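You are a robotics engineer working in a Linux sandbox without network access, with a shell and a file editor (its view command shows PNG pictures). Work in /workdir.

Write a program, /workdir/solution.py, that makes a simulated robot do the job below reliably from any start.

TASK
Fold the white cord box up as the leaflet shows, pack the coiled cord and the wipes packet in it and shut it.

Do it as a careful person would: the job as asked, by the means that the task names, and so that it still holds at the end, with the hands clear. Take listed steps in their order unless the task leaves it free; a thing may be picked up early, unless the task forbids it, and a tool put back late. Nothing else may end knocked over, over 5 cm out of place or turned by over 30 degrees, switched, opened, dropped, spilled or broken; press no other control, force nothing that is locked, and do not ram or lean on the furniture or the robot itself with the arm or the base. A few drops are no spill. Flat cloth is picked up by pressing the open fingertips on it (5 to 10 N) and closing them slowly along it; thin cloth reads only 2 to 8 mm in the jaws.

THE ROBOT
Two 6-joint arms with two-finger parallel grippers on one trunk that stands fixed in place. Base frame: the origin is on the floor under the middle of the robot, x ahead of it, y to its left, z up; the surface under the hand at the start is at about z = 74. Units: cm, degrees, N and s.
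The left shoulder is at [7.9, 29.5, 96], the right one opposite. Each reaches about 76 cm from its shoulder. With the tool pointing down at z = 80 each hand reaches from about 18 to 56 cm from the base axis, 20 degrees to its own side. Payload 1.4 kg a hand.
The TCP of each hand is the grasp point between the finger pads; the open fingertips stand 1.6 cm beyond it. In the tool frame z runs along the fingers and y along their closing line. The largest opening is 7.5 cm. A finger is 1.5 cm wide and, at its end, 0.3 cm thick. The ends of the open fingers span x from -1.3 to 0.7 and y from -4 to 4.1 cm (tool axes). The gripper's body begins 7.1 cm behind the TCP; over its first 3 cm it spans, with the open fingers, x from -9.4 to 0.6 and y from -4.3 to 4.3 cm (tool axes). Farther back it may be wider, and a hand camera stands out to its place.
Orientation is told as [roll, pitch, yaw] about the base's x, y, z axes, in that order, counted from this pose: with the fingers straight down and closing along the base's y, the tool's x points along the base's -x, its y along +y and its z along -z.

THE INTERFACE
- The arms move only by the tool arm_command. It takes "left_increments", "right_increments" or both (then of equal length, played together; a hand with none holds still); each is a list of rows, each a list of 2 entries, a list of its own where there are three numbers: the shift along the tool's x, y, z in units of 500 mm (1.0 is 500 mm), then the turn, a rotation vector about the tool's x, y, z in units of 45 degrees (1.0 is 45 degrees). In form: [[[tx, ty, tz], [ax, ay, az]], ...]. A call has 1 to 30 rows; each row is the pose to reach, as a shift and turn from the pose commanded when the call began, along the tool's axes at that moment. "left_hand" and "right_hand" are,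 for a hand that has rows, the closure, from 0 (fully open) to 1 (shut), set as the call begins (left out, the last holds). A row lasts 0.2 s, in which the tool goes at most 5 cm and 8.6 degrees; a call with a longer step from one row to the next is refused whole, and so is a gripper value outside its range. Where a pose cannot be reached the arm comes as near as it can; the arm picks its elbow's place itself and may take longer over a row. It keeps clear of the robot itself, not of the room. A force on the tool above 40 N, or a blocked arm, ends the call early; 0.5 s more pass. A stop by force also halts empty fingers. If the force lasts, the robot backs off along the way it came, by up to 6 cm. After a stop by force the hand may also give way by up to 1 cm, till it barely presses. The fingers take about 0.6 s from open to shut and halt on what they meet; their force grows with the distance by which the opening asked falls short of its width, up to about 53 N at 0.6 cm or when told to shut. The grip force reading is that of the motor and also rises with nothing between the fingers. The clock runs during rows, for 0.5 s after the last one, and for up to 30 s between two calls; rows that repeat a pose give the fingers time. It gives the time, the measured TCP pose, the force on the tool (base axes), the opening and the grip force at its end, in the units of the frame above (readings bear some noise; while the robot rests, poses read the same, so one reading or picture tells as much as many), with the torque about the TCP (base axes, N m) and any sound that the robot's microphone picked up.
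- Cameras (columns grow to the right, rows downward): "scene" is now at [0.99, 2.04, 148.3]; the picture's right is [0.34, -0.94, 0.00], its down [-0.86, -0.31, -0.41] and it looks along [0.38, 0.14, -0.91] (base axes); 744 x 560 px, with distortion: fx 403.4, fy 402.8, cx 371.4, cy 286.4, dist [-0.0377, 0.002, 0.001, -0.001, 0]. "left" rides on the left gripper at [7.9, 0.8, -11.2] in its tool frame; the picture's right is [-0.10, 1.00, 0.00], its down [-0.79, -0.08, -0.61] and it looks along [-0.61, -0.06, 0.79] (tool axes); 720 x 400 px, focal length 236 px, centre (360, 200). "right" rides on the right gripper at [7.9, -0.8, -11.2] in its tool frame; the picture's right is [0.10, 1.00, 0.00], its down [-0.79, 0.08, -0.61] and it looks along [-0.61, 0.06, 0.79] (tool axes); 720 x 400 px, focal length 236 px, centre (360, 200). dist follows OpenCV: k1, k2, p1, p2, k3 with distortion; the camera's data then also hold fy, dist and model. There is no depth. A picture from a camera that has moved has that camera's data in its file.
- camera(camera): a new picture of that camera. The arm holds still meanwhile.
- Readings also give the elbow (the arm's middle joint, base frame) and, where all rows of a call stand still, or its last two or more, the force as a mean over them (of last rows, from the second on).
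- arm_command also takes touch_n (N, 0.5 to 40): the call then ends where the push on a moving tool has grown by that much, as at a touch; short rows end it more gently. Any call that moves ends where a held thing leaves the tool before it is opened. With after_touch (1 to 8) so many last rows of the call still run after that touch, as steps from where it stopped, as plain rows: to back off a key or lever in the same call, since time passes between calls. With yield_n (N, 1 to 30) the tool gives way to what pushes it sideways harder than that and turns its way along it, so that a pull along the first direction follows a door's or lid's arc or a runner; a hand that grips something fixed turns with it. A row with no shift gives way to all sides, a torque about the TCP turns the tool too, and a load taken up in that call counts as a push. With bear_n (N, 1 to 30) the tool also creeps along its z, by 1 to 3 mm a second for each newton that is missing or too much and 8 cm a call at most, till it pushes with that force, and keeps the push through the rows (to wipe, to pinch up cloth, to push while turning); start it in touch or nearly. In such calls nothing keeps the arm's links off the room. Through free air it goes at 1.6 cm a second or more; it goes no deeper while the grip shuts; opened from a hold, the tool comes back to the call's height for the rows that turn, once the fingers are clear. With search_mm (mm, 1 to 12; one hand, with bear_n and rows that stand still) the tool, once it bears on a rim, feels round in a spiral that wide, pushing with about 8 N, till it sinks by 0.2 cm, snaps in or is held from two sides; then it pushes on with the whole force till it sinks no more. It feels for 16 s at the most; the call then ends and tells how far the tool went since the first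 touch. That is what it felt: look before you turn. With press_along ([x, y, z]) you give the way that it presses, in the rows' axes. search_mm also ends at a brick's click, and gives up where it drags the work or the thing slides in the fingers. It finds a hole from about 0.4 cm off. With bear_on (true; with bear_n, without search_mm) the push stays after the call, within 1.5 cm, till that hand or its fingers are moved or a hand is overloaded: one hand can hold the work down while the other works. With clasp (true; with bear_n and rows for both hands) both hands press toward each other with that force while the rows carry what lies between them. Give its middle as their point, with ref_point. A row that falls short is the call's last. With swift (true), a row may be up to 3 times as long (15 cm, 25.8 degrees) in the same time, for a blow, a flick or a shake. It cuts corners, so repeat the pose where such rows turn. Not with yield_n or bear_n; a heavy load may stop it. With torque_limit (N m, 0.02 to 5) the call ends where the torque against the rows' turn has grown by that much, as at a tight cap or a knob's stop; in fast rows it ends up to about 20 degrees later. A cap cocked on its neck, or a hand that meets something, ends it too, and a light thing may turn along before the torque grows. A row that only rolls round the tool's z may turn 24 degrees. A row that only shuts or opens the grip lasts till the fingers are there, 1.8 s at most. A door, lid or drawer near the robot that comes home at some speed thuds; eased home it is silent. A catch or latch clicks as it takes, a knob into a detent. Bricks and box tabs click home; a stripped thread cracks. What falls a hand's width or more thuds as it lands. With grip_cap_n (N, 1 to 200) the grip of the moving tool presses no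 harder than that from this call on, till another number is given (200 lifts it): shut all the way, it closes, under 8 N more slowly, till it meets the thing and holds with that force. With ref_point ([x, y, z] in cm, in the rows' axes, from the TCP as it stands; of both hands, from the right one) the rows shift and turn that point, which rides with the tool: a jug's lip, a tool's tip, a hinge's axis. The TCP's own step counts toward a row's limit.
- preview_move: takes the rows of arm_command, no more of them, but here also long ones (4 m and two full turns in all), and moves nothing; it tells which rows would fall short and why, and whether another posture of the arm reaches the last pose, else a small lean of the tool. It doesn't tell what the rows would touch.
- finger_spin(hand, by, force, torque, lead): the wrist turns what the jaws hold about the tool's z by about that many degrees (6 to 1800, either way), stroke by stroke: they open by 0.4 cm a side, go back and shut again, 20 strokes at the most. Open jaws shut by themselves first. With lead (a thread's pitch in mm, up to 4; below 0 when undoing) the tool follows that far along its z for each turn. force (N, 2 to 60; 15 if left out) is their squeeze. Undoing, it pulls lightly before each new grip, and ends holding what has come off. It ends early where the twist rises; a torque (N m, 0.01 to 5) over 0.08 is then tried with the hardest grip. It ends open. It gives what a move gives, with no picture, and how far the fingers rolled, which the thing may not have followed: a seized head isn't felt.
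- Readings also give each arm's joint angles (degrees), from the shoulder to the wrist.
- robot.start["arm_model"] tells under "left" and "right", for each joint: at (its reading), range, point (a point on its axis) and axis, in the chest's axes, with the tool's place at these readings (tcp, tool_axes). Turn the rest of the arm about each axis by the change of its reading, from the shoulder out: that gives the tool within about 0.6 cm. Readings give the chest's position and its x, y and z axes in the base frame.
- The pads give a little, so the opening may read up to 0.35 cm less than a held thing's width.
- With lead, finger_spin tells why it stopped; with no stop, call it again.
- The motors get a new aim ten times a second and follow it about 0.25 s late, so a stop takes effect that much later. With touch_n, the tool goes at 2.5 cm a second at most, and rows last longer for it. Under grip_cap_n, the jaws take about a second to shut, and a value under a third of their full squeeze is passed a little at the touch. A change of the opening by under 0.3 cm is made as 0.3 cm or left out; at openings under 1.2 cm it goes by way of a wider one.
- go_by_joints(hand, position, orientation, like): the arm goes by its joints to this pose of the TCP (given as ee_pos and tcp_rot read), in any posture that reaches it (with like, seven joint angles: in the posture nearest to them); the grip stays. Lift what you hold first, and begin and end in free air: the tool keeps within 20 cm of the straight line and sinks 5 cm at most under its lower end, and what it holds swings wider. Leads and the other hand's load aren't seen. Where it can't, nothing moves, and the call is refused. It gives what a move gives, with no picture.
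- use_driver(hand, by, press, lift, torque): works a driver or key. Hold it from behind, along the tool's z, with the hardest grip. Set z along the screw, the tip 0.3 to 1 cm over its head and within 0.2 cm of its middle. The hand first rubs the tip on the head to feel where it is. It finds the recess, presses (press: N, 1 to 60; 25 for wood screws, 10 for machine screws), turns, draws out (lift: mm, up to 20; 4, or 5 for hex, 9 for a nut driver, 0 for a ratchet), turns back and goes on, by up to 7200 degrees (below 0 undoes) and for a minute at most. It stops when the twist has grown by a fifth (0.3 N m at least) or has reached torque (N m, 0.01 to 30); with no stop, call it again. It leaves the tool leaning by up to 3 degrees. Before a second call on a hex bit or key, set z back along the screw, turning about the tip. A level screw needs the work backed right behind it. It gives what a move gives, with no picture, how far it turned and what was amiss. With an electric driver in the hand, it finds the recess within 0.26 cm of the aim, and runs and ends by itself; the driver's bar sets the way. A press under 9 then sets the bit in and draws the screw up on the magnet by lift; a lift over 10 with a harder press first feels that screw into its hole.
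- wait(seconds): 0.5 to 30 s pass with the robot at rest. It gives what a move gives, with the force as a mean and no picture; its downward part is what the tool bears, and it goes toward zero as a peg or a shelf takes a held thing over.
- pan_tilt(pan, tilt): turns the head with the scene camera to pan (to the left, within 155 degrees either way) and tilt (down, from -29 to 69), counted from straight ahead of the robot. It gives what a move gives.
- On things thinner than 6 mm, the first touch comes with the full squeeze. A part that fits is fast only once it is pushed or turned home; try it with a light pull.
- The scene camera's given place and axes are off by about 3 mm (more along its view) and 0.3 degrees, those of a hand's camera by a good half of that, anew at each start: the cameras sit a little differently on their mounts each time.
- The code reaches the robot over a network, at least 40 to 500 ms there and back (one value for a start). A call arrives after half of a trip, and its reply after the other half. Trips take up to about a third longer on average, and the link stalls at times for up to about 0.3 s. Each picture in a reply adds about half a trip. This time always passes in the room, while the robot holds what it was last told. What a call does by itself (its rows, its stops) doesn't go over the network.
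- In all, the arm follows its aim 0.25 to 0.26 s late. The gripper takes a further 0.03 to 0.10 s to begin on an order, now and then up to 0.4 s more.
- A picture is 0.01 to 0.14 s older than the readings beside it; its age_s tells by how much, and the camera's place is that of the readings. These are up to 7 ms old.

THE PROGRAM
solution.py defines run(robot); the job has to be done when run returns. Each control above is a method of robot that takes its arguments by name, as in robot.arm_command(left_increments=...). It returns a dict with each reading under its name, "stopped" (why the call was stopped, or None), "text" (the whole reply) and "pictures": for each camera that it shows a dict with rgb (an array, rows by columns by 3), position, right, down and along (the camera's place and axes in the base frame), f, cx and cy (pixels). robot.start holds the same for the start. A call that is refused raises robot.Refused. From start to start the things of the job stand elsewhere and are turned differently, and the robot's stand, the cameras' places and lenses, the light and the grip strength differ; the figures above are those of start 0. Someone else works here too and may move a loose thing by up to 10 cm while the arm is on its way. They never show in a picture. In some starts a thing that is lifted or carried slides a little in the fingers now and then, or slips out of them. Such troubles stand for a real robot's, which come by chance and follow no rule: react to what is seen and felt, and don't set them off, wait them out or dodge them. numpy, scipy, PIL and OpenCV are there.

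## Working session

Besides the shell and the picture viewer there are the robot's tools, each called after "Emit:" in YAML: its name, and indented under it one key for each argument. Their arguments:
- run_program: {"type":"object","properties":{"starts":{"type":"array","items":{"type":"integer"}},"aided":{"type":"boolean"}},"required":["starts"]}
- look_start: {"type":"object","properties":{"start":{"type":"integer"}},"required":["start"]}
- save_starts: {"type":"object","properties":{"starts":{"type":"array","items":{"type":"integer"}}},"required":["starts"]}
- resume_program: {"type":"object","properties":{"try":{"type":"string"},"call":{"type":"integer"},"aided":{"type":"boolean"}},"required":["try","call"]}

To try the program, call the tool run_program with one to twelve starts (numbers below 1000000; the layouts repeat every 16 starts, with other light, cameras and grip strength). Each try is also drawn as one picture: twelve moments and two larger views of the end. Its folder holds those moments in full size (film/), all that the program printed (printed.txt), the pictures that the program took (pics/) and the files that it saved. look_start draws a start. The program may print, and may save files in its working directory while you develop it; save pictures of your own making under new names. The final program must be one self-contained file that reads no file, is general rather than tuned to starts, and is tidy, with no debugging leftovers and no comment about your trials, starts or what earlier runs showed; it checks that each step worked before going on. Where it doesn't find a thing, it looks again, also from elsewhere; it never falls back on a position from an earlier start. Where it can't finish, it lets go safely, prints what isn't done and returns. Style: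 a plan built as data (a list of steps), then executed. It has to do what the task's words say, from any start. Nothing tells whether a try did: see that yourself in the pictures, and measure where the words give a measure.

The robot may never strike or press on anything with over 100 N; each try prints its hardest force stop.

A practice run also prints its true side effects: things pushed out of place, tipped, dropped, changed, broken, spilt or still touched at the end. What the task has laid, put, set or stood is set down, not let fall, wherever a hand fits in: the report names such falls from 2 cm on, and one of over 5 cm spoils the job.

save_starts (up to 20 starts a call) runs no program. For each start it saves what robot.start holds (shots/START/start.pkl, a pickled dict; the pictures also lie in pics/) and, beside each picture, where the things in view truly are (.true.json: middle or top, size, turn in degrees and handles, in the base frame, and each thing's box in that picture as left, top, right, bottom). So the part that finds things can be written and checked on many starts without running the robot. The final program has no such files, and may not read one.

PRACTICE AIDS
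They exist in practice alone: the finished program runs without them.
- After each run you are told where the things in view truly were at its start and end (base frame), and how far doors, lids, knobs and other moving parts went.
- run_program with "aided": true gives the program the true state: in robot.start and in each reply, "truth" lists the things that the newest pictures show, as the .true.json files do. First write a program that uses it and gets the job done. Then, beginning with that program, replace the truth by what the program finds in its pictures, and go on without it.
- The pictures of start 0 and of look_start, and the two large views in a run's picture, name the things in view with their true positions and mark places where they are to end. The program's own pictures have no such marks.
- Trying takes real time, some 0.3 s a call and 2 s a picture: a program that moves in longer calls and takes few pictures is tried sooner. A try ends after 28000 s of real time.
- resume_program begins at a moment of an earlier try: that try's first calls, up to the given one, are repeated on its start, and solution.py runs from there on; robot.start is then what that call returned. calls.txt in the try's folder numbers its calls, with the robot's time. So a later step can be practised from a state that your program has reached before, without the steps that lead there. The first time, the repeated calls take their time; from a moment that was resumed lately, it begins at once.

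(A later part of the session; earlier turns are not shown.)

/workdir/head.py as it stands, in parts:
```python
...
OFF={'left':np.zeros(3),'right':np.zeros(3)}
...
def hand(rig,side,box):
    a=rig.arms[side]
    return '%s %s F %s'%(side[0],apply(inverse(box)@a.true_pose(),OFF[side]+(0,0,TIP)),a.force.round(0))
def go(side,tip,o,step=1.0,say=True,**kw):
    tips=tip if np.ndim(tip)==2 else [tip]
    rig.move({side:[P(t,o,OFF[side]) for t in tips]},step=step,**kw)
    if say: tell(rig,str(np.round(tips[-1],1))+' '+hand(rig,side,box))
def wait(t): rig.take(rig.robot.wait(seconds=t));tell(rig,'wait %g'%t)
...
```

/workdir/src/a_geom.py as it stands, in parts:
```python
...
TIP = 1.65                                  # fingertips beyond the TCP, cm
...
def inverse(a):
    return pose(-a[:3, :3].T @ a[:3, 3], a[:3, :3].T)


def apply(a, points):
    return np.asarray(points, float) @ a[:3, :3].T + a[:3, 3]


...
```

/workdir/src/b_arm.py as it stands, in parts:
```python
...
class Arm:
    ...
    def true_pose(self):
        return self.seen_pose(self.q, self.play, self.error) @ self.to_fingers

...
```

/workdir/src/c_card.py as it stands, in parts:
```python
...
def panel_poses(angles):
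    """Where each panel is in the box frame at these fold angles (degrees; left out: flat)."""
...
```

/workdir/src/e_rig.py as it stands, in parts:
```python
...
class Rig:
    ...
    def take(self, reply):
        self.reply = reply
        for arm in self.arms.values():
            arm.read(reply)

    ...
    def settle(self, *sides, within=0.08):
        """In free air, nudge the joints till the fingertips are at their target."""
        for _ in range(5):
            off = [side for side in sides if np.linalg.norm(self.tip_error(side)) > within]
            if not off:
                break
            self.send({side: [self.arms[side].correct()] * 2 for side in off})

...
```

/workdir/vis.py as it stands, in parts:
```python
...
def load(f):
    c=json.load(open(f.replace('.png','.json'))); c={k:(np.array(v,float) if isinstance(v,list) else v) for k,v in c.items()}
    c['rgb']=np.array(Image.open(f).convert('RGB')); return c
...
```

```bash
cd /workdir && ls && cat src/a_geom.py src/b_arm.py src/c_card.py
```

```text
ba.py
ba2.py
body.py
err.py
err2.py
fits.pkl
head.py
kin.py
lib0.py
lib1.py
mk.sh
mos.py
pics
runs
shots
solution.py
src
start0
v
vis.py
"""Fold the cord box as its leaflet shows, pack the cord and the wipes, and shut it."""
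import cv2
import numpy as np
from scipy.ndimage import map_coordinates
from scipy.optimize import least_squares
from scipy.spatial.transform import Rotation

HANDS = ("left", "right")
SIGN = {"left": 1, "right": -1}
TABLE_Z = 74.0
TIP = 1.65                                  # fingertips beyond the TCP, cm
DOWN = np.diag([-1.0, 1.0, -1.0])           # tool axes with the fingers straight down


class Failure(Exception):
    """A step could not be done."""


# ---------------------------------------------------------------- poses (4 x 4, cm)

def turn(axis, degrees):
    """Rotation matrix about an axis."""
    x, y, z = np.asarray(axis, float) / np.linalg.norm(axis)
    k = np.array([[0, -z, y], [z, 0, -x], [-y, x, 0]])
    a = np.radians(degrees)
    return np.eye(3) + np.sin(a) * k + (1 - np.cos(a)) * k @ k


def from_rotvec(degrees):
    size = np.linalg.norm(degrees)
    return turn(degrees, size) if size > 1e-9 else np.eye(3)


def to_rotvec(matrix):
    return np.degrees(cv2.Rodrigues(np.ascontiguousarray(matrix))[0].ravel()) if np.trace(matrix) < 2.99 \
        else np.degrees([matrix[2, 1] - matrix[1, 2], matrix[0, 2] - matrix[2, 0], matrix[1, 0] - matrix[0, 1]]) / 2


def pose(position=(0, 0, 0), rotation=None):
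    out = np.eye(4)
    out[:3, 3] = position
    if rotation is not None:
        out[:3, :3] = rotation
    return out


def small_pose(x):
    """Pose from a rotation vector (degrees) and a shift."""
    return pose(x[3:6], from_rotvec(x[:3]))


def flat_pose(x, y, yaw, z=0.0):
    return pose((x, y, z), turn((0, 0, 1), yaw))


def hinge_pose(point, axis, degrees):
    rotation = turn(axis, degrees)
    return pose(point - rotation @ point, rotation)


def inverse(a):
    return pose(-a[:3, :3].T @ a[:3, 3], a[:3, :3].T)


def apply(a, points):
    return np.asarray(points, float) @ a[:3, :3].T + a[:3, 3]


def rpy(roll, pitch, yaw):
    return Rotation.from_euler("xyz", [roll, pitch, yaw], degrees=True).as_matrix() @ DOWN


def to_rpy(rotation):
    return Rotation.from_matrix(rotation @ DOWN).as_euler("xyz", degrees=True)


def between(a, b, step, swing):
    """Poses from a (left out) to b, at most step cm and swing degrees apart."""
    spin = to_rotvec(a[:3, :3].T @ b[:3, :3])
    shift = b[:3, 3] - a[:3, 3]
    n = max(1, int(np.ceil(max(np.linalg.norm(shift) / step, np.linalg.norm(spin) / swing) - 1e-6)))
    return [pose(a[:3, 3] + shift * i / n, a[:3, :3] @ from_rotvec(spin * i / n)) for i in range(1, n + 1)]


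# ---------------------------------------------------------------- one arm

JOINTS = [0, 1, 3, 4, 5, 6]                 # the readings' joints that really move
FRICTION = np.array([0.40, 1.25, 0.85, 0.70, 0.62, 0.65])   # degrees a joint trails its command
TRAIL_BIAS = np.array([0.0, 0.0, -0.2, 0.0, 0.0, 0.0])
# Prior spread of: joint offsets (6), base turn and shift (6), tool turn and shift (6), backlash (6)
ERROR_SPREAD = np.array([2, 3, 3, 3, 3, 3, .7, 1.2, .7, 1.5, 1, 1, 1.5, .5, 2, .25, .25, .25, .25, .05, .05, .1, .1, .15])


class Arm:
    """Kinematics of one arm, and the learned difference between its readings and its true pose."""

    def __init__(self, side, start):
        model = start["arm_model"][side]
        chest = pose(start["chest position"], np.array(start["chest axes"], float).T)
        self.side = side
        self.zero = np.array(model["at"], float)[JOINTS]
        self.limits = np.array(model["range"], float)[JOINTS]
        self.points = apply(chest, np.array(model["point"])[JOINTS])
        self.axes = np.array(model["axis"], float)[JOINTS] @ chest[:3, :3].T
        self.axes /= np.linalg.norm(self.axes, axis=1)[:, None]
        self.home = chest @ pose(model["tcp"], Rotation.from_matrix(np.array(model["tool_axes"]).T).as_matrix())
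        self.cross = np.array([[[0, -z, y], [z, 0, -x], [-y, x, 0]] for x, y, z in self.axes])
        self.cross2 = self.cross @ self.cross
        self.error = np.zeros(len(ERROR_SPREAD))
        self.to_fingers = np.eye(4)         # from the tool as its camera implies it to the real fingers
        self.sightings = []
        self.play = np.zeros(6)             # the side, -1 to 1, from which each joint came
        self.lead = np.zeros(6)             # how far each joint's command is ahead of its aim
        self.q = None
        self.read(start)
        self.command = self.reading
        self.aim = self.q.copy()

    def read(self, reply):
        self.reading = pose(reply[self.side + "_ee_pos"], rpy(*reply[self.side + "_tcp_rot"]))
        q = self.solve(self.reading, np.array(reply[self.side + "_joint angles"], float)[JOINTS], margin=-9)[0]
        if self.q is not None:
            self.play = np.clip(self.play + (q - self.q) / 0.3, -1, 1)
        self.q = q
        self.width = reply[self.side + "_gripper_width"]
        self.force = np.array(reply[self.side + "_ft_force"], float)

    def chain(self, q):
        """The nominal tool pose, and each joint's point and axis."""
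        angles = np.radians(q - self.zero)
        turns = np.eye(3) + np.sin(angles)[:, None, None] * self.cross + (1 - np.cos(angles))[:, None, None] * self.cross2
        rotation, shift, points, axes = np.eye(3), np.zeros(3), [], []
        for point, axis, step in zip(self.points, self.axes, turns):
            points.append(rotation @ point + shift)
            axes.append(rotation @ axis)
            rotation = rotation @ step
            shift = points[-1] - rotation @ point
        return pose(shift, rotation) @ self.home, np.array(points), np.array(axes)

    def solve(self, target, seed, margin=2.5):
        """Joint angles for a nominal pose, and by how much (cm) they miss it."""
        q = np.array(seed, float)
        for _ in range(40):
            tool, points, axes = self.chain(q)
            gap = np.r_[target[:3, 3] - tool[:3, 3], 0.2 * to_rotvec(target[:3, :3] @ tool[:3, :3].T)]
            if np.linalg.norm(gap) < 2e-3:
                break
            jacobian = np.r_[np.radians(np.cross(axes, tool[:3, 3] - points).T), 0.2 * axes.T]
            step = np.linalg.solve(jacobian.T @ jacobian + 1e-4 * np.eye(6), jacobian.T @ gap)
            moved = np.clip(q + step * min(1, 25 / np.abs(step).max()), self.limits[:, 0] + margin, self.limits[:, 1] - margin)
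            if np.abs(moved - q).max() < 1e-3:
                break
            q = moved
        return q, np.linalg.norm(gap)

    def base_error(self, error):
        return pose(self.points[0]) @ small_pose(error[6:12]) @ pose(-self.points[0])

    def seen_pose(self, q, play, error):
        return self.base_error(error) @ self.chain(q + error[:6] - error[18:] * play)[0] @ small_pose(error[12:18])

    def true_pose(self):
        return self.seen_pose(self.q, self.play, self.error) @ self.to_fingers

    def joints_for(self, target, seed):
        """Joint readings at which the real fingers are at the target (backlash aside), and the miss."""
        nominal = inverse(self.base_error(self.error)) @ target @ inverse(small_pose(self.error[12:18]) @ self.to_fingers)
        offset = self.error[:6]
        self.limits += offset[:, None]
        q, miss = self.solve(nominal, seed + offset)
        self.limits -= offset[:, None]
        return q - offset, miss

    def learn(self):
        """Fit the error model to all sightings: (joints, play, seen tool pose, weight matrix)."""
        def misfit(x):
            error = x * ERROR_SPREAD
            rows = [x]
            for q, play, seen, weight in self.sightings:
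                gap = inverse(seen) @ self.seen_pose(q, play, error)
                rows.append(weight @ np.r_[to_rotvec(gap[:3, :3]), gap[:3, 3]])
            return np.concatenate(rows)
        fit = least_squares(misfit, self.error / ERROR_SPREAD, loss="soft_l1", f_scale=2.0, max_nfev=12)
        self.error = fit.x * ERROR_SPREAD

    def commands(self, path):
        """Nominal poses to command so that the real fingers follow the path in spite of joint friction."""
        out = []
        for target in path:
            q, miss = self.joints_for(target, self.aim)
            if miss > 0.25:
                raise Failure("the %s arm cannot reach %s" % (self.side, np.round(target[:3, 3], 1)))
            self.lead = np.clip(self.lead + (q - self.aim) * FRICTION / 0.15, -FRICTION, FRICTION)
            self.aim = q
            out.append(self.command_now())
        return out

    def command_now(self):
        q = self.aim + self.lead + TRAIL_BIAS + self.error[18:] * np.clip(self.lead / FRICTION, -1, 1)
        return self.chain(np.clip(q, self.limits[:, 0] + 0.7, self.limits[:, 1] - 0.7))[0]

    def correct(self):
        """The next command that takes the joints from where they stick to their aim."""
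        gap = self.aim + self.error[18:] * self.play - self.q
        for j in range(6):
            if abs(gap[j]) > 0.06:
                same_way = gap[j] * self.lead[j] > 0
                self.lead[j] = self.lead[j] + gap[j] if same_way else np.sign(gap[j]) * FRICTION[j] * 0.95
        self.lead = np.clip(self.lead, -2.5 * FRICTION, 2.5 * FRICTION)
        return self.command_now()


# ---------------------------------------------------------------- the card
# Box frame: origin on the table under the middle of the floor panel; u toward the lid, v to the left, w up.

CARD = 0.3


def mirrored(half):
    return half + [(u, -v) for u, v in reversed(half)]


def make_panels():
    """name: (parent, hinge point, hinge axis, outline while flat)"""
    panels = {
        "floor": (None, (0, 0), (1, 0), mirrored([(6.23, 8.42), (-6.27, 8.42)])),
        "front wall": ("floor", (-6.27, 0), (0, 1), mirrored([(-6.27, 8.55), (-11.0, 8.55)])),
        "wall top": ("front wall", (-11.0, 0), (0, 1), mirrored([(-11.0, 8.15), (-11.68, 8.15)])),
        "inner wall": ("wall top", (-11.68, 0), (0, 1), mirrored(
            [(-11.68, 8.15), (-16.13, 7.9), (-16.13, 6.25), (-16.43, 6.1), (-16.43, 3.1), (-16.13, 2.95)])),
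        "back wall": ("floor", (6.23, 0), (0, -1), mirrored([(10.92, 8.42), (6.23, 8.42)])),
        "lid": ("back wall", (10.92, 0), (0, -1), mirrored([(22.5, 7.95), (10.92, 7.95)])),
        "lid flap": ("lid", (22.5, 0), (0, -1), mirrored([(26.55, 6.33), (22.5, 7.53)])),
    }
    for side, s in SIGN.items():
        def outline(points):
            return [(u, s * v) for u, v in points][::s]
        panels[side + " side"] = ("floor", (0, s * 8.42), (s, 0), outline(
            [(5.9, 8.42), (5.9, 13.12), (-5.92, 13.12), (-5.92, 8.42)]))
        panels[side + " front ear"] = (side + " side", (-5.92, 0), (0, 1), outline(
            [(-5.92, 8.7), (-5.92, 12.96), (-9.75, 12.96), (-11.85, 11.92), (-11.85, 8.7)]))
        panels[side + " back ear"] = (side + " side", (5.9, 0), (0, -1), outline(
            [(11.54, 8.7), (11.54, 11.93), (9.45, 12.96), (5.9, 12.96), (5.9, 8.7)]))
        panels[side + " lid wing"] = ("lid", (0, s * 7.95), (s, 0), outline(
            [(22.0, 7.95), (20.52, 11.9), (16.15, 11.9), (14.3, 11.05), (12.55, 9.75), (11.85, 8.7), (11.65, 7.95)]))
    return panels


PANELS = make_panels()


def panel_poses(angles):
    """Where each panel is in the box frame at these fold angles (degrees; left out: flat)."""
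    poses = {}
    for name, (parent, point, axis, _) in PANELS.items():
        poses[name] = np.eye(4) if parent is None else \
            poses[parent] @ hinge_pose(np.array([*point, CARD / 2]), (*axis, 0), angles.get(name, 0.0))
    return poses


def rim_samples(spacing=0.45):
    """Points along the blank's cut edge: panel name -> (points, outward normals)."""
    outlines = {name: np.array(panel[3], np.float32) for name, panel in PANELS.items()}
    samples = {}
    for name, outline in outlines.items():
        points, normals = [], []
        for a, b in zip(outline, np.roll(outline, -1, axis=0)):
            length = float(np.linalg.norm(b - a))
            along = (b - a) / length
            normal = np.array([along[1], -along[0]])
            for s in np.arange(0.3, length - 0.25, spacing):
                beyond = tuple(float(x) for x in a + along * s + 0.1 * normal)
                if all(cv2.pointPolygonTest(other, beyond, False) < 0 for other in outlines.values()):
                    points.append([*(a + along * s), CARD * 2 / 3])
                    normals.append([*normal, 0])
        if points:
            samples[name] = np.array(points, float), np.array(normals, float)
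    return samples


RIM = rim_samples()
```

```bash
cd /workdir && cat src/d_see.py src/e_rig.py src/x_common.py head.py body.py mk.sh
```

```text
# ---------------------------------------------------------------- pictures

class View:
    """A picture, its camera, and which pixels look like card or like the mat."""

    def __init__(self, picture):
        axes = np.array([picture["right"], picture["down"], picture["along"]], float).T
        self.pose = pose(picture["position"], Rotation.from_matrix(axes).as_matrix())
        self.focal = np.array([picture["f"], picture.get("fy", picture["f"])], float)
        self.centre = np.array([picture["cx"], picture["cy"]], float)
        self.dist = np.array(picture.get("dist", np.zeros(5)), float)
        self.rgb = np.asarray(picture["rgb"])
        image = self.rgb.astype(np.float32)
        self.grey = (image[..., 1] + image[..., 2]) / 2
        smooth = cv2.GaussianBlur(image, (0, 0), 0.8)
        self.colour = smooth / np.percentile(smooth.reshape(-1, 3), 96, axis=0)
        red, green, blue = self.colour.transpose(2, 0, 1)
        self.mat = ((red > 1.2 * blue) & (red > 0.2) & (green < 0.75)).astype(np.float32)
        self.card = (self.colour.min(axis=2) > 0.6).astype(np.float32)

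    def distort(self, x, y):
        k1, k2, p1, p2, k3 = self.dist
        r = np.minimum(x * x + y * y, 4.0)
        gain = 1 + r * (k1 + r * (k2 + r * k3))
        return x * gain + 2 * p1 * x * y + p2 * (r + 2 * x * x), y * gain + p1 * (r + 2 * y * y) + 2 * p2 * x * y

    def project(self, points, camera=None):
        local = apply(inverse(self.pose if camera is None else camera), points)
        depth = np.maximum(local[..., 2], 0.5)
        return np.stack(self.distort(local[..., 0] / depth, local[..., 1] / depth), -1) * self.focal + self.centre

    def on_plane(self, pixels, z):
        """The points at height z that these pixels show."""
        seen = (np.asarray(pixels, float) - self.centre) / self.focal
        ideal = seen.copy()
        for _ in range(6):
            ideal += seen - np.stack(self.distort(ideal[..., 0], ideal[..., 1]), -1)
        rays = np.concatenate([ideal, np.ones(ideal.shape[:-1] + (1,))], -1) @ self.pose[:3, :3].T
        return self.pose[:3, 3] + rays * ((z - self.pose[2, 3]) / rays[..., 2])[..., None]

    def sample(self, image, pixels):
        return map_coordinates(image, [pixels[..., 1], pixels[..., 0]], order=1, mode="nearest")

    def inside(self, pixels, border=1):
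        height, width = self.grey.shape
        return ((pixels > border) & (pixels < (width - 1 - border, height - 1 - border))).all(axis=-1)

    def find_edges(self, pixels, normals, reach):
        """Along each normal, the nearby step from card to mat: (offset in pixels, found)."""
        steps = np.arange(-reach - 4, reach + 4.01, 0.5)
        line = pixels[:, None] + normals[:, None] * steps[None, :, None]
        grey = self.sample(self.grey, line)
        drop = (grey[:, 6:-10] - grey[:, 10:-6]) * (self.sample(self.card, line)[:, 2:-14] > 0.5) \
            * (self.sample(self.mat, line)[:, 14:-2] > 0.5) * self.inside(line)[:, 8:-8]
        best = drop.argmax(axis=1)
        rows = np.arange(len(best))
        window = best[:, None] + np.arange(2, 15)
        slope = np.maximum(-np.diff(grey[rows[:, None], window], axis=1), 0) ** 2 + 1e-9
        offset = (slope * (steps[window[:, :-1]] + 0.25)).sum(axis=1) / slope.sum(axis=1)
        return offset, drop[rows, best] > 15


def rim_points(angles, names=None):
    """Points on the card's cut edge in the box frame, with a second point along the edge and a third outside it."""
    poses = panel_poses(angles)
    parts = [[apply(poses[name], points + 0.05 * shift) for shift in (0, np.cross(normals, (0, 0, 1)), normals)]
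             for name, (points, normals) in RIM.items() if names is None or name in names]
    return np.concatenate(parts, axis=1)


def fit_edges(view, draw, spread, reaches):
    """Fit parameters x (prior: 0 +- spread) so that the pixels draw(x) lie on the card's edge.

    Gives x, its information matrix and the number of edge points that agree."""
    x = np.zeros(len(spread))
    for reach in reaches:
        pixels, along, outside = draw(x)
        along = along - pixels
        normals = np.c_[along[:, 1], -along[:, 0]] / (np.linalg.norm(along, axis=1)[:, None] + 1e-9)
        normals *= np.sign(((outside - pixels) * normals).sum(axis=1))[:, None]
        offset, found = view.find_edges(pixels, normals, reach)
        edge, normals = (pixels + normals * offset[:, None])[found], normals[found]
        noise = max(0.5, reach / 4)

        def misfit(x):
            return np.r_[((draw(x)[0][found] - edge) * normals).sum(axis=1) / noise, x / spread]
        fit = least_squares(misfit, x, loss="cauchy", x_scale=spread, max_nfev=15)
        x = fit.x
    return x, fit.jac.T @ fit.jac, int((np.abs(fit.fun[:found.sum()]) < 2).sum())


# ---------------------------------------------------------------- both arms and the cameras

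def finger_pose(tip, rotation, offset=(0, 0, 0)):
    """Tool pose that puts the fingertips' middle (plus an offset in tool axes) at a point."""
    return pose(np.asarray(tip, float) - rotation @ (np.array([0, 0, TIP]) + offset), rotation)


class Rig:
    """Moves the real fingers to poses in the room, and takes pictures."""

    def __init__(self, robot):
        self.robot = robot
        self.arms = {side: Arm(side, robot.start) for side in HANDS}
        self.target = {side: arm.true_pose() for side, arm in self.arms.items()}
        self.reply = robot.start

    def take(self, reply):
        self.reply = reply
        for arm in self.arms.values():
            arm.read(reply)

    def send(self, commands, grips=None, **options):
        """Play lists of nominal poses, one list a hand."""
        count = max(len(rows) for rows in commands.values())
        rows = {side: poses + poses[-1:] * (count - len(poses)) for side, poses in commands.items()}
        last = {side: self.arms[side].command for side in rows}
        fine = {side: [] for side in rows}
        for i in range(count):
            parts = {side: between(last[side], rows[side][i], 4.8, 8.2) for side in rows}
            for side, part in parts.items():
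                fine[side] += part + part[-1:] * (max(map(len, parts.values())) - len(part))
                last[side] = rows[side][i]
        for first in range(0, len(next(iter(fine.values()))), 30):
            call = dict(options)
            for side, poses in fine.items():
                steps = [inverse(self.arms[side].command) @ row for row in poses[first:first + 30]]
                call[side + "_increments"] = [[(step[:3, 3] / 50).tolist(), (to_rotvec(step[:3, :3]) / 45).tolist()]
                                              for step in steps]
                if grips and side in grips:
                    call[side + "_hand"] = float(np.clip(1 - grips[side] / 7.5, 0, 1))
                self.arms[side].command = poses[first:first + 30][-1]
            self.take(self.robot.arm_command(**call))
            if self.reply["stopped"] or "out of reach" in self.reply["text"]:
                note = self.reply["stopped"] or [line for line in self.reply["text"].split("\n") if "out of reach" in line][0]
                for side in fine:
                    arm = self.arms[side]
                    arm.command, arm.aim, arm.lead = arm.reading, arm.q.copy(), np.zeros(6)
                    self.target[side] = arm.true_pose()
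                raise Failure("a move was cut short: " + str(note))

    def move(self, ways, grips=None, step=2.5, swing=6.0, rest=0, **options):
        """Take each hand through its list of poses. grips: opening in cm, set as the move begins."""
        commands = {}
        for side, way in ways.items():
            path = []
            for target in way:
                path += between(path[-1] if path else self.target[side], target, step, swing)
            commands[side] = self.arms[side].commands(path)
            commands[side] += commands[side][-1:] * rest
            self.target[side] = way[-1]
        self.send(commands, grips, **options)

    def grip(self, grips, **options):
        self.send({side: [self.arms[side].command] * 3 for side in grips}, grips, **options)

    def settle(self, *sides, within=0.08):
        """In free air, nudge the joints till the fingertips are at their target."""
        for _ in range(5):
            off = [side for side in sides if np.linalg.norm(self.tip_error(side)) > within]
            if not off:
                break
            self.send({side: [self.arms[side].correct()] * 2 for side in off})

    def tip_error(self, side):
        return apply(self.arms[side].true_pose(), (0, 0, TIP)) - apply(self.target[side], (0, 0, TIP))

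    def view(self, camera):
        return View(self.robot.camera(camera=camera)["pictures"][camera])

    def sight(self, side, points, coarse=True):
        """Take a hand picture of known edge points in the room and keep it as a sighting of that hand."""
        arm = self.arms[side]
        self.take(self.robot.wait(seconds=0.5))
        view = self.view(side)
        mount = inverse(arm.reading) @ view.pose
        guess = arm.seen_pose(arm.q, arm.play, arm.error)
        x, information, agreeing = fit_edges(
            view, lambda x: view.project(points, guess @ small_pose(x) @ mount),
            np.array([4, 4, 4, 1, 1, 1.0]), (30, 20, 10, 5, 3, 2) if coarse else (10, 5, 3, 2))
        if agreeing < 40:
            return None
        covariance = 4 * np.linalg.inv(information) + np.diag([0.12, 0.12, 0.12, 0.05, 0.05, 0.05]) ** 2
        arm.sightings.append((arm.q, arm.play, guess @ small_pose(x), np.linalg.cholesky(np.linalg.inv(covariance)).T))
        arm.learn()
        return x


import pickle, time
np.set_printoptions(precision=2, suppress=True, linewidth=200)
SHORT={'left side':'Ls','right side':'Rs','left front ear':'Lf','right front ear':'Rf','left back ear':'Lb','right back ear':'Rb','front wall':'F','wall top':'T','inner wall':'I','back wall':'B','lid':'D','left lid wing':'Lw','right lid wing':'Rw','lid flap':'P'}
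def truth_box(truth):
    T={t['name'][15:]:t for t in truth if t['name'].startswith('white cord box')}
    a=[];b=[]
    for n,p in (('left side',(0,8.42)),('right side',(0,-8.42)),('front wall',(-6.27,0)),('back wall',(6.23,0))):
        if n in T: a.append(p);b.append(T[n]['pivot'][:2])
    a.append((0,0));b.append(T['']['centre'][:2])
    a=np.array(a);b=np.array(b);A=a-a.mean(0);B=b-b.mean(0)
    yaw=np.degrees(np.arctan2((A[:,0]*B[:,1]-A[:,1]*B[:,0]).sum(),(A*B).sum()))
    c=b.mean(0)-turn((0,0,1),yaw)[:2,:2]@a.mean(0)
    return c[0],c[1],yaw
def tell(rig,label=''):
    tr=rig.reply.get('truth')
    s=label
    if tr:
        T={t['name'][15:]:t for t in tr if t['name'].startswith('white cord box')}
        s+=' | '+' '.join('%s%.1f'%(SHORT[n],T[n]['now']) for n in SHORT if n in T and abs(T[n]['now'])>0.25)
        if '' in T: s+=' | %.1f %.1f %.1f y%.1f t%s'%(*T['']['centre'],truth_box(tr)[2],T['']['tilt'])
    snd=[l for l in rig.reply['text'].split('\n') if 'sound' in l or 'heard' in l]
    print(s,*snd)
def hand(rig,side,box):
    a=rig.arms[side]
    return '%s tip %s err %s F %s w %.2f'%(side[0],apply(inverse(box)@a.true_pose(),(0,0,TIP)),box[:3,:3].T@rig.tip_error(side),a.force.round(0),a.width)
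def calibrate(rig,robot):
    rig.move({s:[pose((30,35*SIGN[s],100),DOWN)] for s in HANDS},{s:7.5 for s in HANDS},step=4)
    rig.take(robot.pan_tilt(pan=3,tilt=60))
    rig.view('scene');rig.take(robot.wait(seconds=0.5))
    x,y,yaw=truth_box(rig.reply['truth']); box=flat_pose(x,y,yaw,TABLE_Z)
    pts=apply(box,rim_points({}))
    for side in HANDS:
        s=SIGN[side]
        for i,(tip,o) in enumerate((((2,6,9),(0,0,0)),((6,10,4),(-35,0,0)),((-3,9,4),(-25,-10,-40)),((2,2,4),(-20,0,30)),((-4,3,4),(-10,-15,0)),((9,6,4),(-10,-20,-20)))):
            rig.move({side:[box@finger_pose((tip[0],s*tip[1],tip[2]),rpy(s*o[0],o[1],s*o[2]))]},step=4)
            print(side,rig.sight(side,pts,coarse=i<1))
        print(rig.arms[side].error)
        rig.move({side:[box@finger_pose((0,s*16,12),DOWN)]},{side:0},step=4)
    rig.view('scene')
    return box
def save_state(rig,box):
    pickle.dump((rig.arms,rig.target,box),open('state.pkl','wb'))
class Counted:
    def __init__(s,robot,n=0): s.r=robot;s.n=n;s.start=robot.start;s.Refused=robot.Refused
    def __getattr__(s,k):
        f=getattr(s.r,k)
        def g(**kw):
            s.n+=1
            return f(**kw)
        return g
def checkpoint(rig,name,extra):
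    rig.take(rig.robot.wait(seconds=0.5))
    st=dict(arms={s:a.__dict__ for s,a in rig.arms.items()},target=rig.target,extra=extra,n=rig.robot.n)
    pickle.dump(st,open('ck_%s.pkl'%name,'wb'))
def restore(robot):
    import base64,zlib
    st=pickle.loads(zlib.decompress(base64.b64decode(STATE)))
    rig=Rig.__new__(Rig);rig.robot=Counted(robot,st['n']);rig.arms={};rig.target=st['target'];rig.reply=robot.start
    for s,d in st['arms'].items():
        rig.arms[s]=Arm.__new__(Arm);rig.arms[s].__dict__.update(d)
    return rig,st['extra']
def run(robot):
    global rig,box
    if STATE: rig,box=restore(robot)
    else:
        rig=Rig(Counted(robot));box=calibrate(rig,rig.robot);checkpoint(rig,'cal',box)
    try: exp()
    except Failure as e: print('FAIL',e);tell(rig)
OFF={'left':np.zeros(3),'right':np.zeros(3)}
def P(tip,o,off=(0,0,0)): return box@finger_pose(tip,rpy(*o),off)
def hand(rig,side,box):
    a=rig.arms[side]
    return '%s %s F %s'%(side[0],apply(inverse(box)@a.true_pose(),OFF[side]+(0,0,TIP)),a.force.round(0))
def go(side,tip,o,step=1.0,say=True,**kw):
    tips=tip if np.ndim(tip)==2 else [tip]
    rig.move({side:[P(t,o,OFF[side]) for t in tips]},step=step,**kw)
    if say: tell(rig,str(np.round(tips[-1],1))+' '+hand(rig,side,box))
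def wait(t): rig.take(rig.robot.wait(seconds=t));tell(rig,'wait %g'%t)
def pol(r,a): return r*np.cos(np.radians(a)),r*np.sin(np.radians(a))
def exp():
    go('left',(0,15,0.2),(-50,0,0),.5,say=False)
    go('left',(0,15,2),(-50,0,0),.5,say=False)
    go('right',(0,-4,-1.6),(25,0,0),.3)
    u=-9;o=(-15,0,0)
    go('left',(u,15,2),o,1,say=False);rig.settle('left')
    go('left',(u,13.5,-0.1),o,.4,say=False)
    go('left',(u,10.5,-0.1),o,.3)
    for s in (5,10,15,20,25,30,36):
        T=panel_poses({'left side':s,'left front ear':1.5*s})['left front ear']
        p=apply(T,(u,12.96-2.4,0.15))+(0,0,0.9)
        go('left',p,(-15+s*.3,0,0),0.8)
    rig.view('left')
    go('left',(u-1,16,5),o,1)
    wait(1);wait(10)
    checkpoint(rig,'c',box)
# mk.sh [checkpoint file]
cat src/a_geom.py src/b_arm.py src/c_card.py src/d_see.py src/e_rig.py src/x_common.py head.py body.py > solution.py
python3 - "$1" <<'P'
import sys,base64,zlib,pickle
f=sys.argv[1]
if f:
    b=open(f,'rb').read();print('resume at call',pickle.loads(b)['n'])
    open('solution.py','a').write('\nSTATE=%r\n'%base64.b64encode(zlib.compress(b)))
else: open('solution.py','a').write('\nSTATE=None\n')
P
python3 -c "import solution"
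```

View /workdir/start0/pics/000_scene.png

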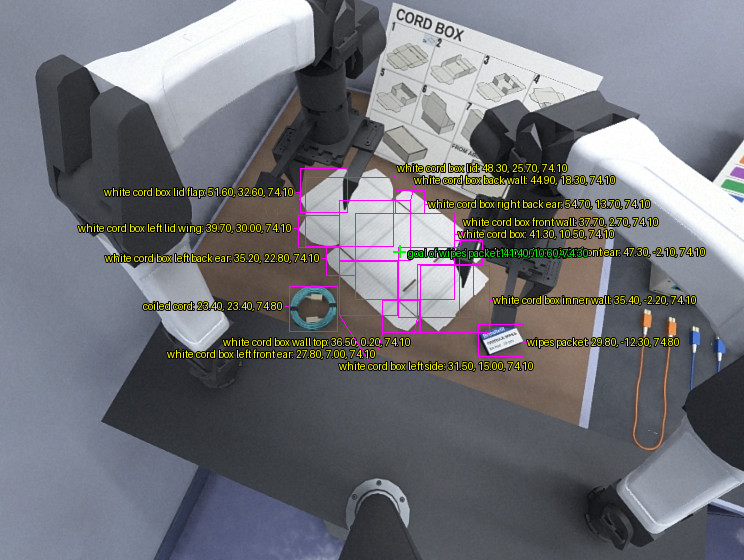

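```bash
cd /workdir && python3 -c "
import json
t=json.load(open('shots/4/pics/000_scene.true.json'))
t=t if isinstance(t,list) else t.get('things',t)
for x in t[:4]: print(x)
for x in t:
    if 'cord box' not in x['name']: print(x)
"; ls runs runs/009_start4 runs/014_start4; tail -20 runs/014_start4/printed.txt
```

```text
{'name': 'white cord box', 'centre': [37.6, 4.7, 74.1], 'size': [16.8, 12.5, 0.3], 'yaw': -91.0, 'tilt': 0, 'foot_top_z': [74.0, 74.3], 'box': [340, 271, 424, 333]}
{'name': 'coiled cord', 'centre': [48.0, 26.0, 74.8], 'size': [9.2, 9.2, 1.6], 'yaw': 103.0, 'tilt': 0, 'foot_top_z': [74.0, 75.6], 'box': [282, 236, 320, 265]}
{'name': 'white cord box inside', 'top': [37.8, 4.7, 74.3], 'size': [14.1, 8.8], 'yaw': -91.0}
{'name': 'wipes packet', 'centre': [33.4, -21.0, 74.8], 'size': [7.0, 4.2, 1.7], 'yaw': 142.0, 'tilt': 0, 'foot_top_z': [74.0, 75.7], 'box': [482, 316, 520, 354]}
{'name': 'coiled cord', 'centre': [48.0, 26.0, 74.8], 'size': [9.2, 9.2, 1.6], 'yaw': 103.0, 'tilt': 0, 'foot_top_z': [74.0, 75.6], 'box': [282, 236, 320, 265]}
{'name': 'wipes packet', 'centre': [33.4, -21.0, 74.8], 'size': [7.0, 4.2, 1.7], 'yaw': 142.0, 'tilt': 0, 'foot_top_z': [74.0, 75.7], 'box': [482, 316, 520, 354]}
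runs:
002_start4
003_start14
004_start30
005_start4
006_start4
007_start4
007_start7
008_start4
009_start4
010_start4
011_start4
012_start4
013_start4
014_start4

runs/009_start4:
calls.txt
ck_a.pkl
ck_cal.pkl
film
film.png
pics
printed.txt
solution.py

runs/014_start4:
calls.txt
ck_c.pkl
film
film.png
pics
printed.txt
solution.py
[ 0.  -4.  -1.6] r [-0.26 -3.83  0.19] F [-3. -5. 12.] |  | 37.6 4.7 74.1 y-0.6 t0
[-9.  10.5 -0.1] l [-9.15 12.87 -0.1 ] F [-4. 11. 11.] |  | 37.6 4.7 74.1 y-0.8 t0
[-9.  10.5  1.6] l [-9.09 12.77  1.04] F [ 0.  7. -4.] | Ls5.7 Lf8.4 | 37.6 4.7 74.1 y-0.6 t0
[-8.9 10.4  2.2] l [-8.4  10.52  2.18] F [-0.  1. -4.] | Ls0.5 | 37.6 4.7 74.1 y-0.4 t0
[-8.8 10.2  2.7] l [-8.35 10.06  2.82] F [ 0.  2. -4.] | Ls0.5 | 37.6 4.7 74.1 y-0.4 t0
[-8.6  9.9  3.2] l [-8.32  9.72  3.37] F [-0.  0. -4.] | Ls0.5 | 37.6 4.7 74.1 y-0.4 t0
[-8.4  9.6  3.7] l [-8.05  9.3   3.85] F [-3.  3.  0.] | Ls0.5 | 37.6 4.7 74.1 y-0.2 t0
[-8.1  9.2  4. ] l [-7.98  9.12  3.95] F [-5.  4.  0.] | Ls0.5 | 37.6 4.7 74.1 y-0.2 t0
[-7.7  8.7  4.3] l [-7.62  8.5   4.25] F [-6.  4.  1.] | Ls0.5 | 37.6 4.7 74.1 y-0.2 t0
[-10  16   5] l [-9.75 16.23  5.13] F [ 4. -1. -1.] | Ls0.5 | 37.6 4.7 74.1 y-0.4 t0
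wait 1 | Ls0.5 | 37.6 4.7 74.1 y-0.4 t0
wait 10 | Ls0.5 | 37.6 4.7 74.1 y-0.4 t0
```

```bash
cd /workdir && python3 -c "
import json
t=json.load(open('shots/4/pics/000_scene.true.json'))
t=t if isinstance(t,list) else t.get('things',t)
for x in t:
    if x['name'] in ('white cord box left side','white cord box left front ear','white cord box inner wall'): print(x)
"; cat runs/013_start4/printed.txt | tail -22; tail -8 runs/009_start4/calls.txt | cut -c1-200; python3 -c "
import pickle;print(pickle.load(open('runs/009_start4/ck_cal.pkl','rb'))['n'])"
```

```text
{'name': 'white cord box left front ear', 'centre': [28.9, 15.5, 74.1], 'handles': [[26.6, 14.6, 74.1]], 'moves': 'turns', 'axis': [0.01, 1.0, 0.0], 'pivot': [31.8, 15.6, 74.1], 'now': -0.0, 'shut_open': [90.0, 0.0], 'box': [315, 315, 339, 345]}
{'name': 'white cord box inner wall', 'centre': [23.6, 4.8, 74.1], 'handles': [[22.1, 4.8, 74.1]], 'moves': 'turns', 'axis': [0.01, 1.0, 0.0], 'pivot': [26.0, 4.8, 74.1], 'now': 0.0, 'shut_open': [90.0, 0.0], 'box': [333, 343, 413, 378]}
{'name': 'white cord box left side', 'centre': [37.7, 15.5, 74.1], 'moves': 'turns', 'axis': [1.0, -0.01, 0.0], 'pivot': [37.7, 13.1, 74.1], 'now': -0.0, 'shut_open': [90.0, 0.0], 'box': [319, 269, 351, 319]}
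[ 0.  -4.  -1.6] r [-0.24 -3.84  0.19] F [-3. -6. 13.] |  | 37.6 4.7 74.1 y-0.6 t0
== -15 0
[ 0.  10.5 -0.1] l [ 0.   12.99 -0.06] F [-6.  9.  7.] |  | 37.6 4.7 74.1 y-0.8 t0
[ 0.  10.2  2.2] l [ 0.21 11.57  1.67] F [ 0.  2. -4.] |  | 37.6 4.7 74.1 y-0.8 t0
[ 0 15  2] l [-0.02 15.1   1.93] F [ 5. -1. -3.] |  | 37.6 4.7 74.1 y-0.8 t0
wait 3 |  | 37.6 4.7 74.1 y-0.8 t0
== -15 0
[-9.  10.5 -0.1] l [-9.18 12.9  -0.08] F [-4. 10. 12.] |  | 37.6 4.7 74.1 y-0.6 t0
[-9.  10.2  2.2] l [-9.17 12.68  1.51] F [-0.  7. -4.] | Ls8.3 Lf12.6 | 37.6 4.7 74.1 y-0.4 t0
[-9 15  2] l [-9.37 15.19  2.02] F [ 3. -1. -3.] |  | 37.6 4.7 74.1 y-0.4 t0
wait 3 |  | 37.6 4.7 74.1 y-0.4 t0
66 74.0 s arm_command
67 75.0 s arm_command
68 75.9 s arm_command
69 76.9 s arm_command
70 78.0 s arm_command
71 78.1 s camera
72 78.2 s camera
73 79.3 s wait
44
```

```bash
cd /workdir && cat >> head.py <<'E'
def ang():
    return {t['name'][15:]:t['now'] for t in rig.reply['truth'] if 'now' in t and t['name'].startswith('white cord box')}
def pt(name,p,root='floor'):
    T=panel_poses(ang());return apply(inverse(T[root])@T[name],p)
def tipnow(side): return apply(inverse(box)@rig.arms[side].true_pose(),OFF[side]+(0,0,TIP))
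E
cat > body.py <<'E'
def exp():
    go('right',(0,-11.5,2),(15,0,0),3,say=False);rig.settle('right')
    go('right',(0,-11.5,-1.6),(15,0,0),.5)
    for roll,push in ((12,2.0),(-15,2.0),(30,2.0)):
        o=(roll,0,0)
        print('==',roll,push)
        go('left',(0,14.2,2),o,3,say=False);rig.settle('left')
        go('left',(0,14.2,0.0),o,.5,say=False)
        go('left',(0,13.2-push,0.1),o,.4)
        for w in (.7,1.4,2.1,2.8,3.5):
            go('left',(0,13.2-push-w*w/43,w),o,.4,say=False)
            print(w,hand(rig,'left',box),'edge',pt('left side',(0,13.12,0),'right side')[1:])
        for i in range(2):
            rig.take(rig.robot.wait(seconds=2));print('  edge',pt('left side',(0,13.12,0),'right side')[1:])
        go('left',(0,15,3),o,1)
E
sh mk.sh runs/009_start4/ck_cal.pkl
```

```text
resume at call 44
```

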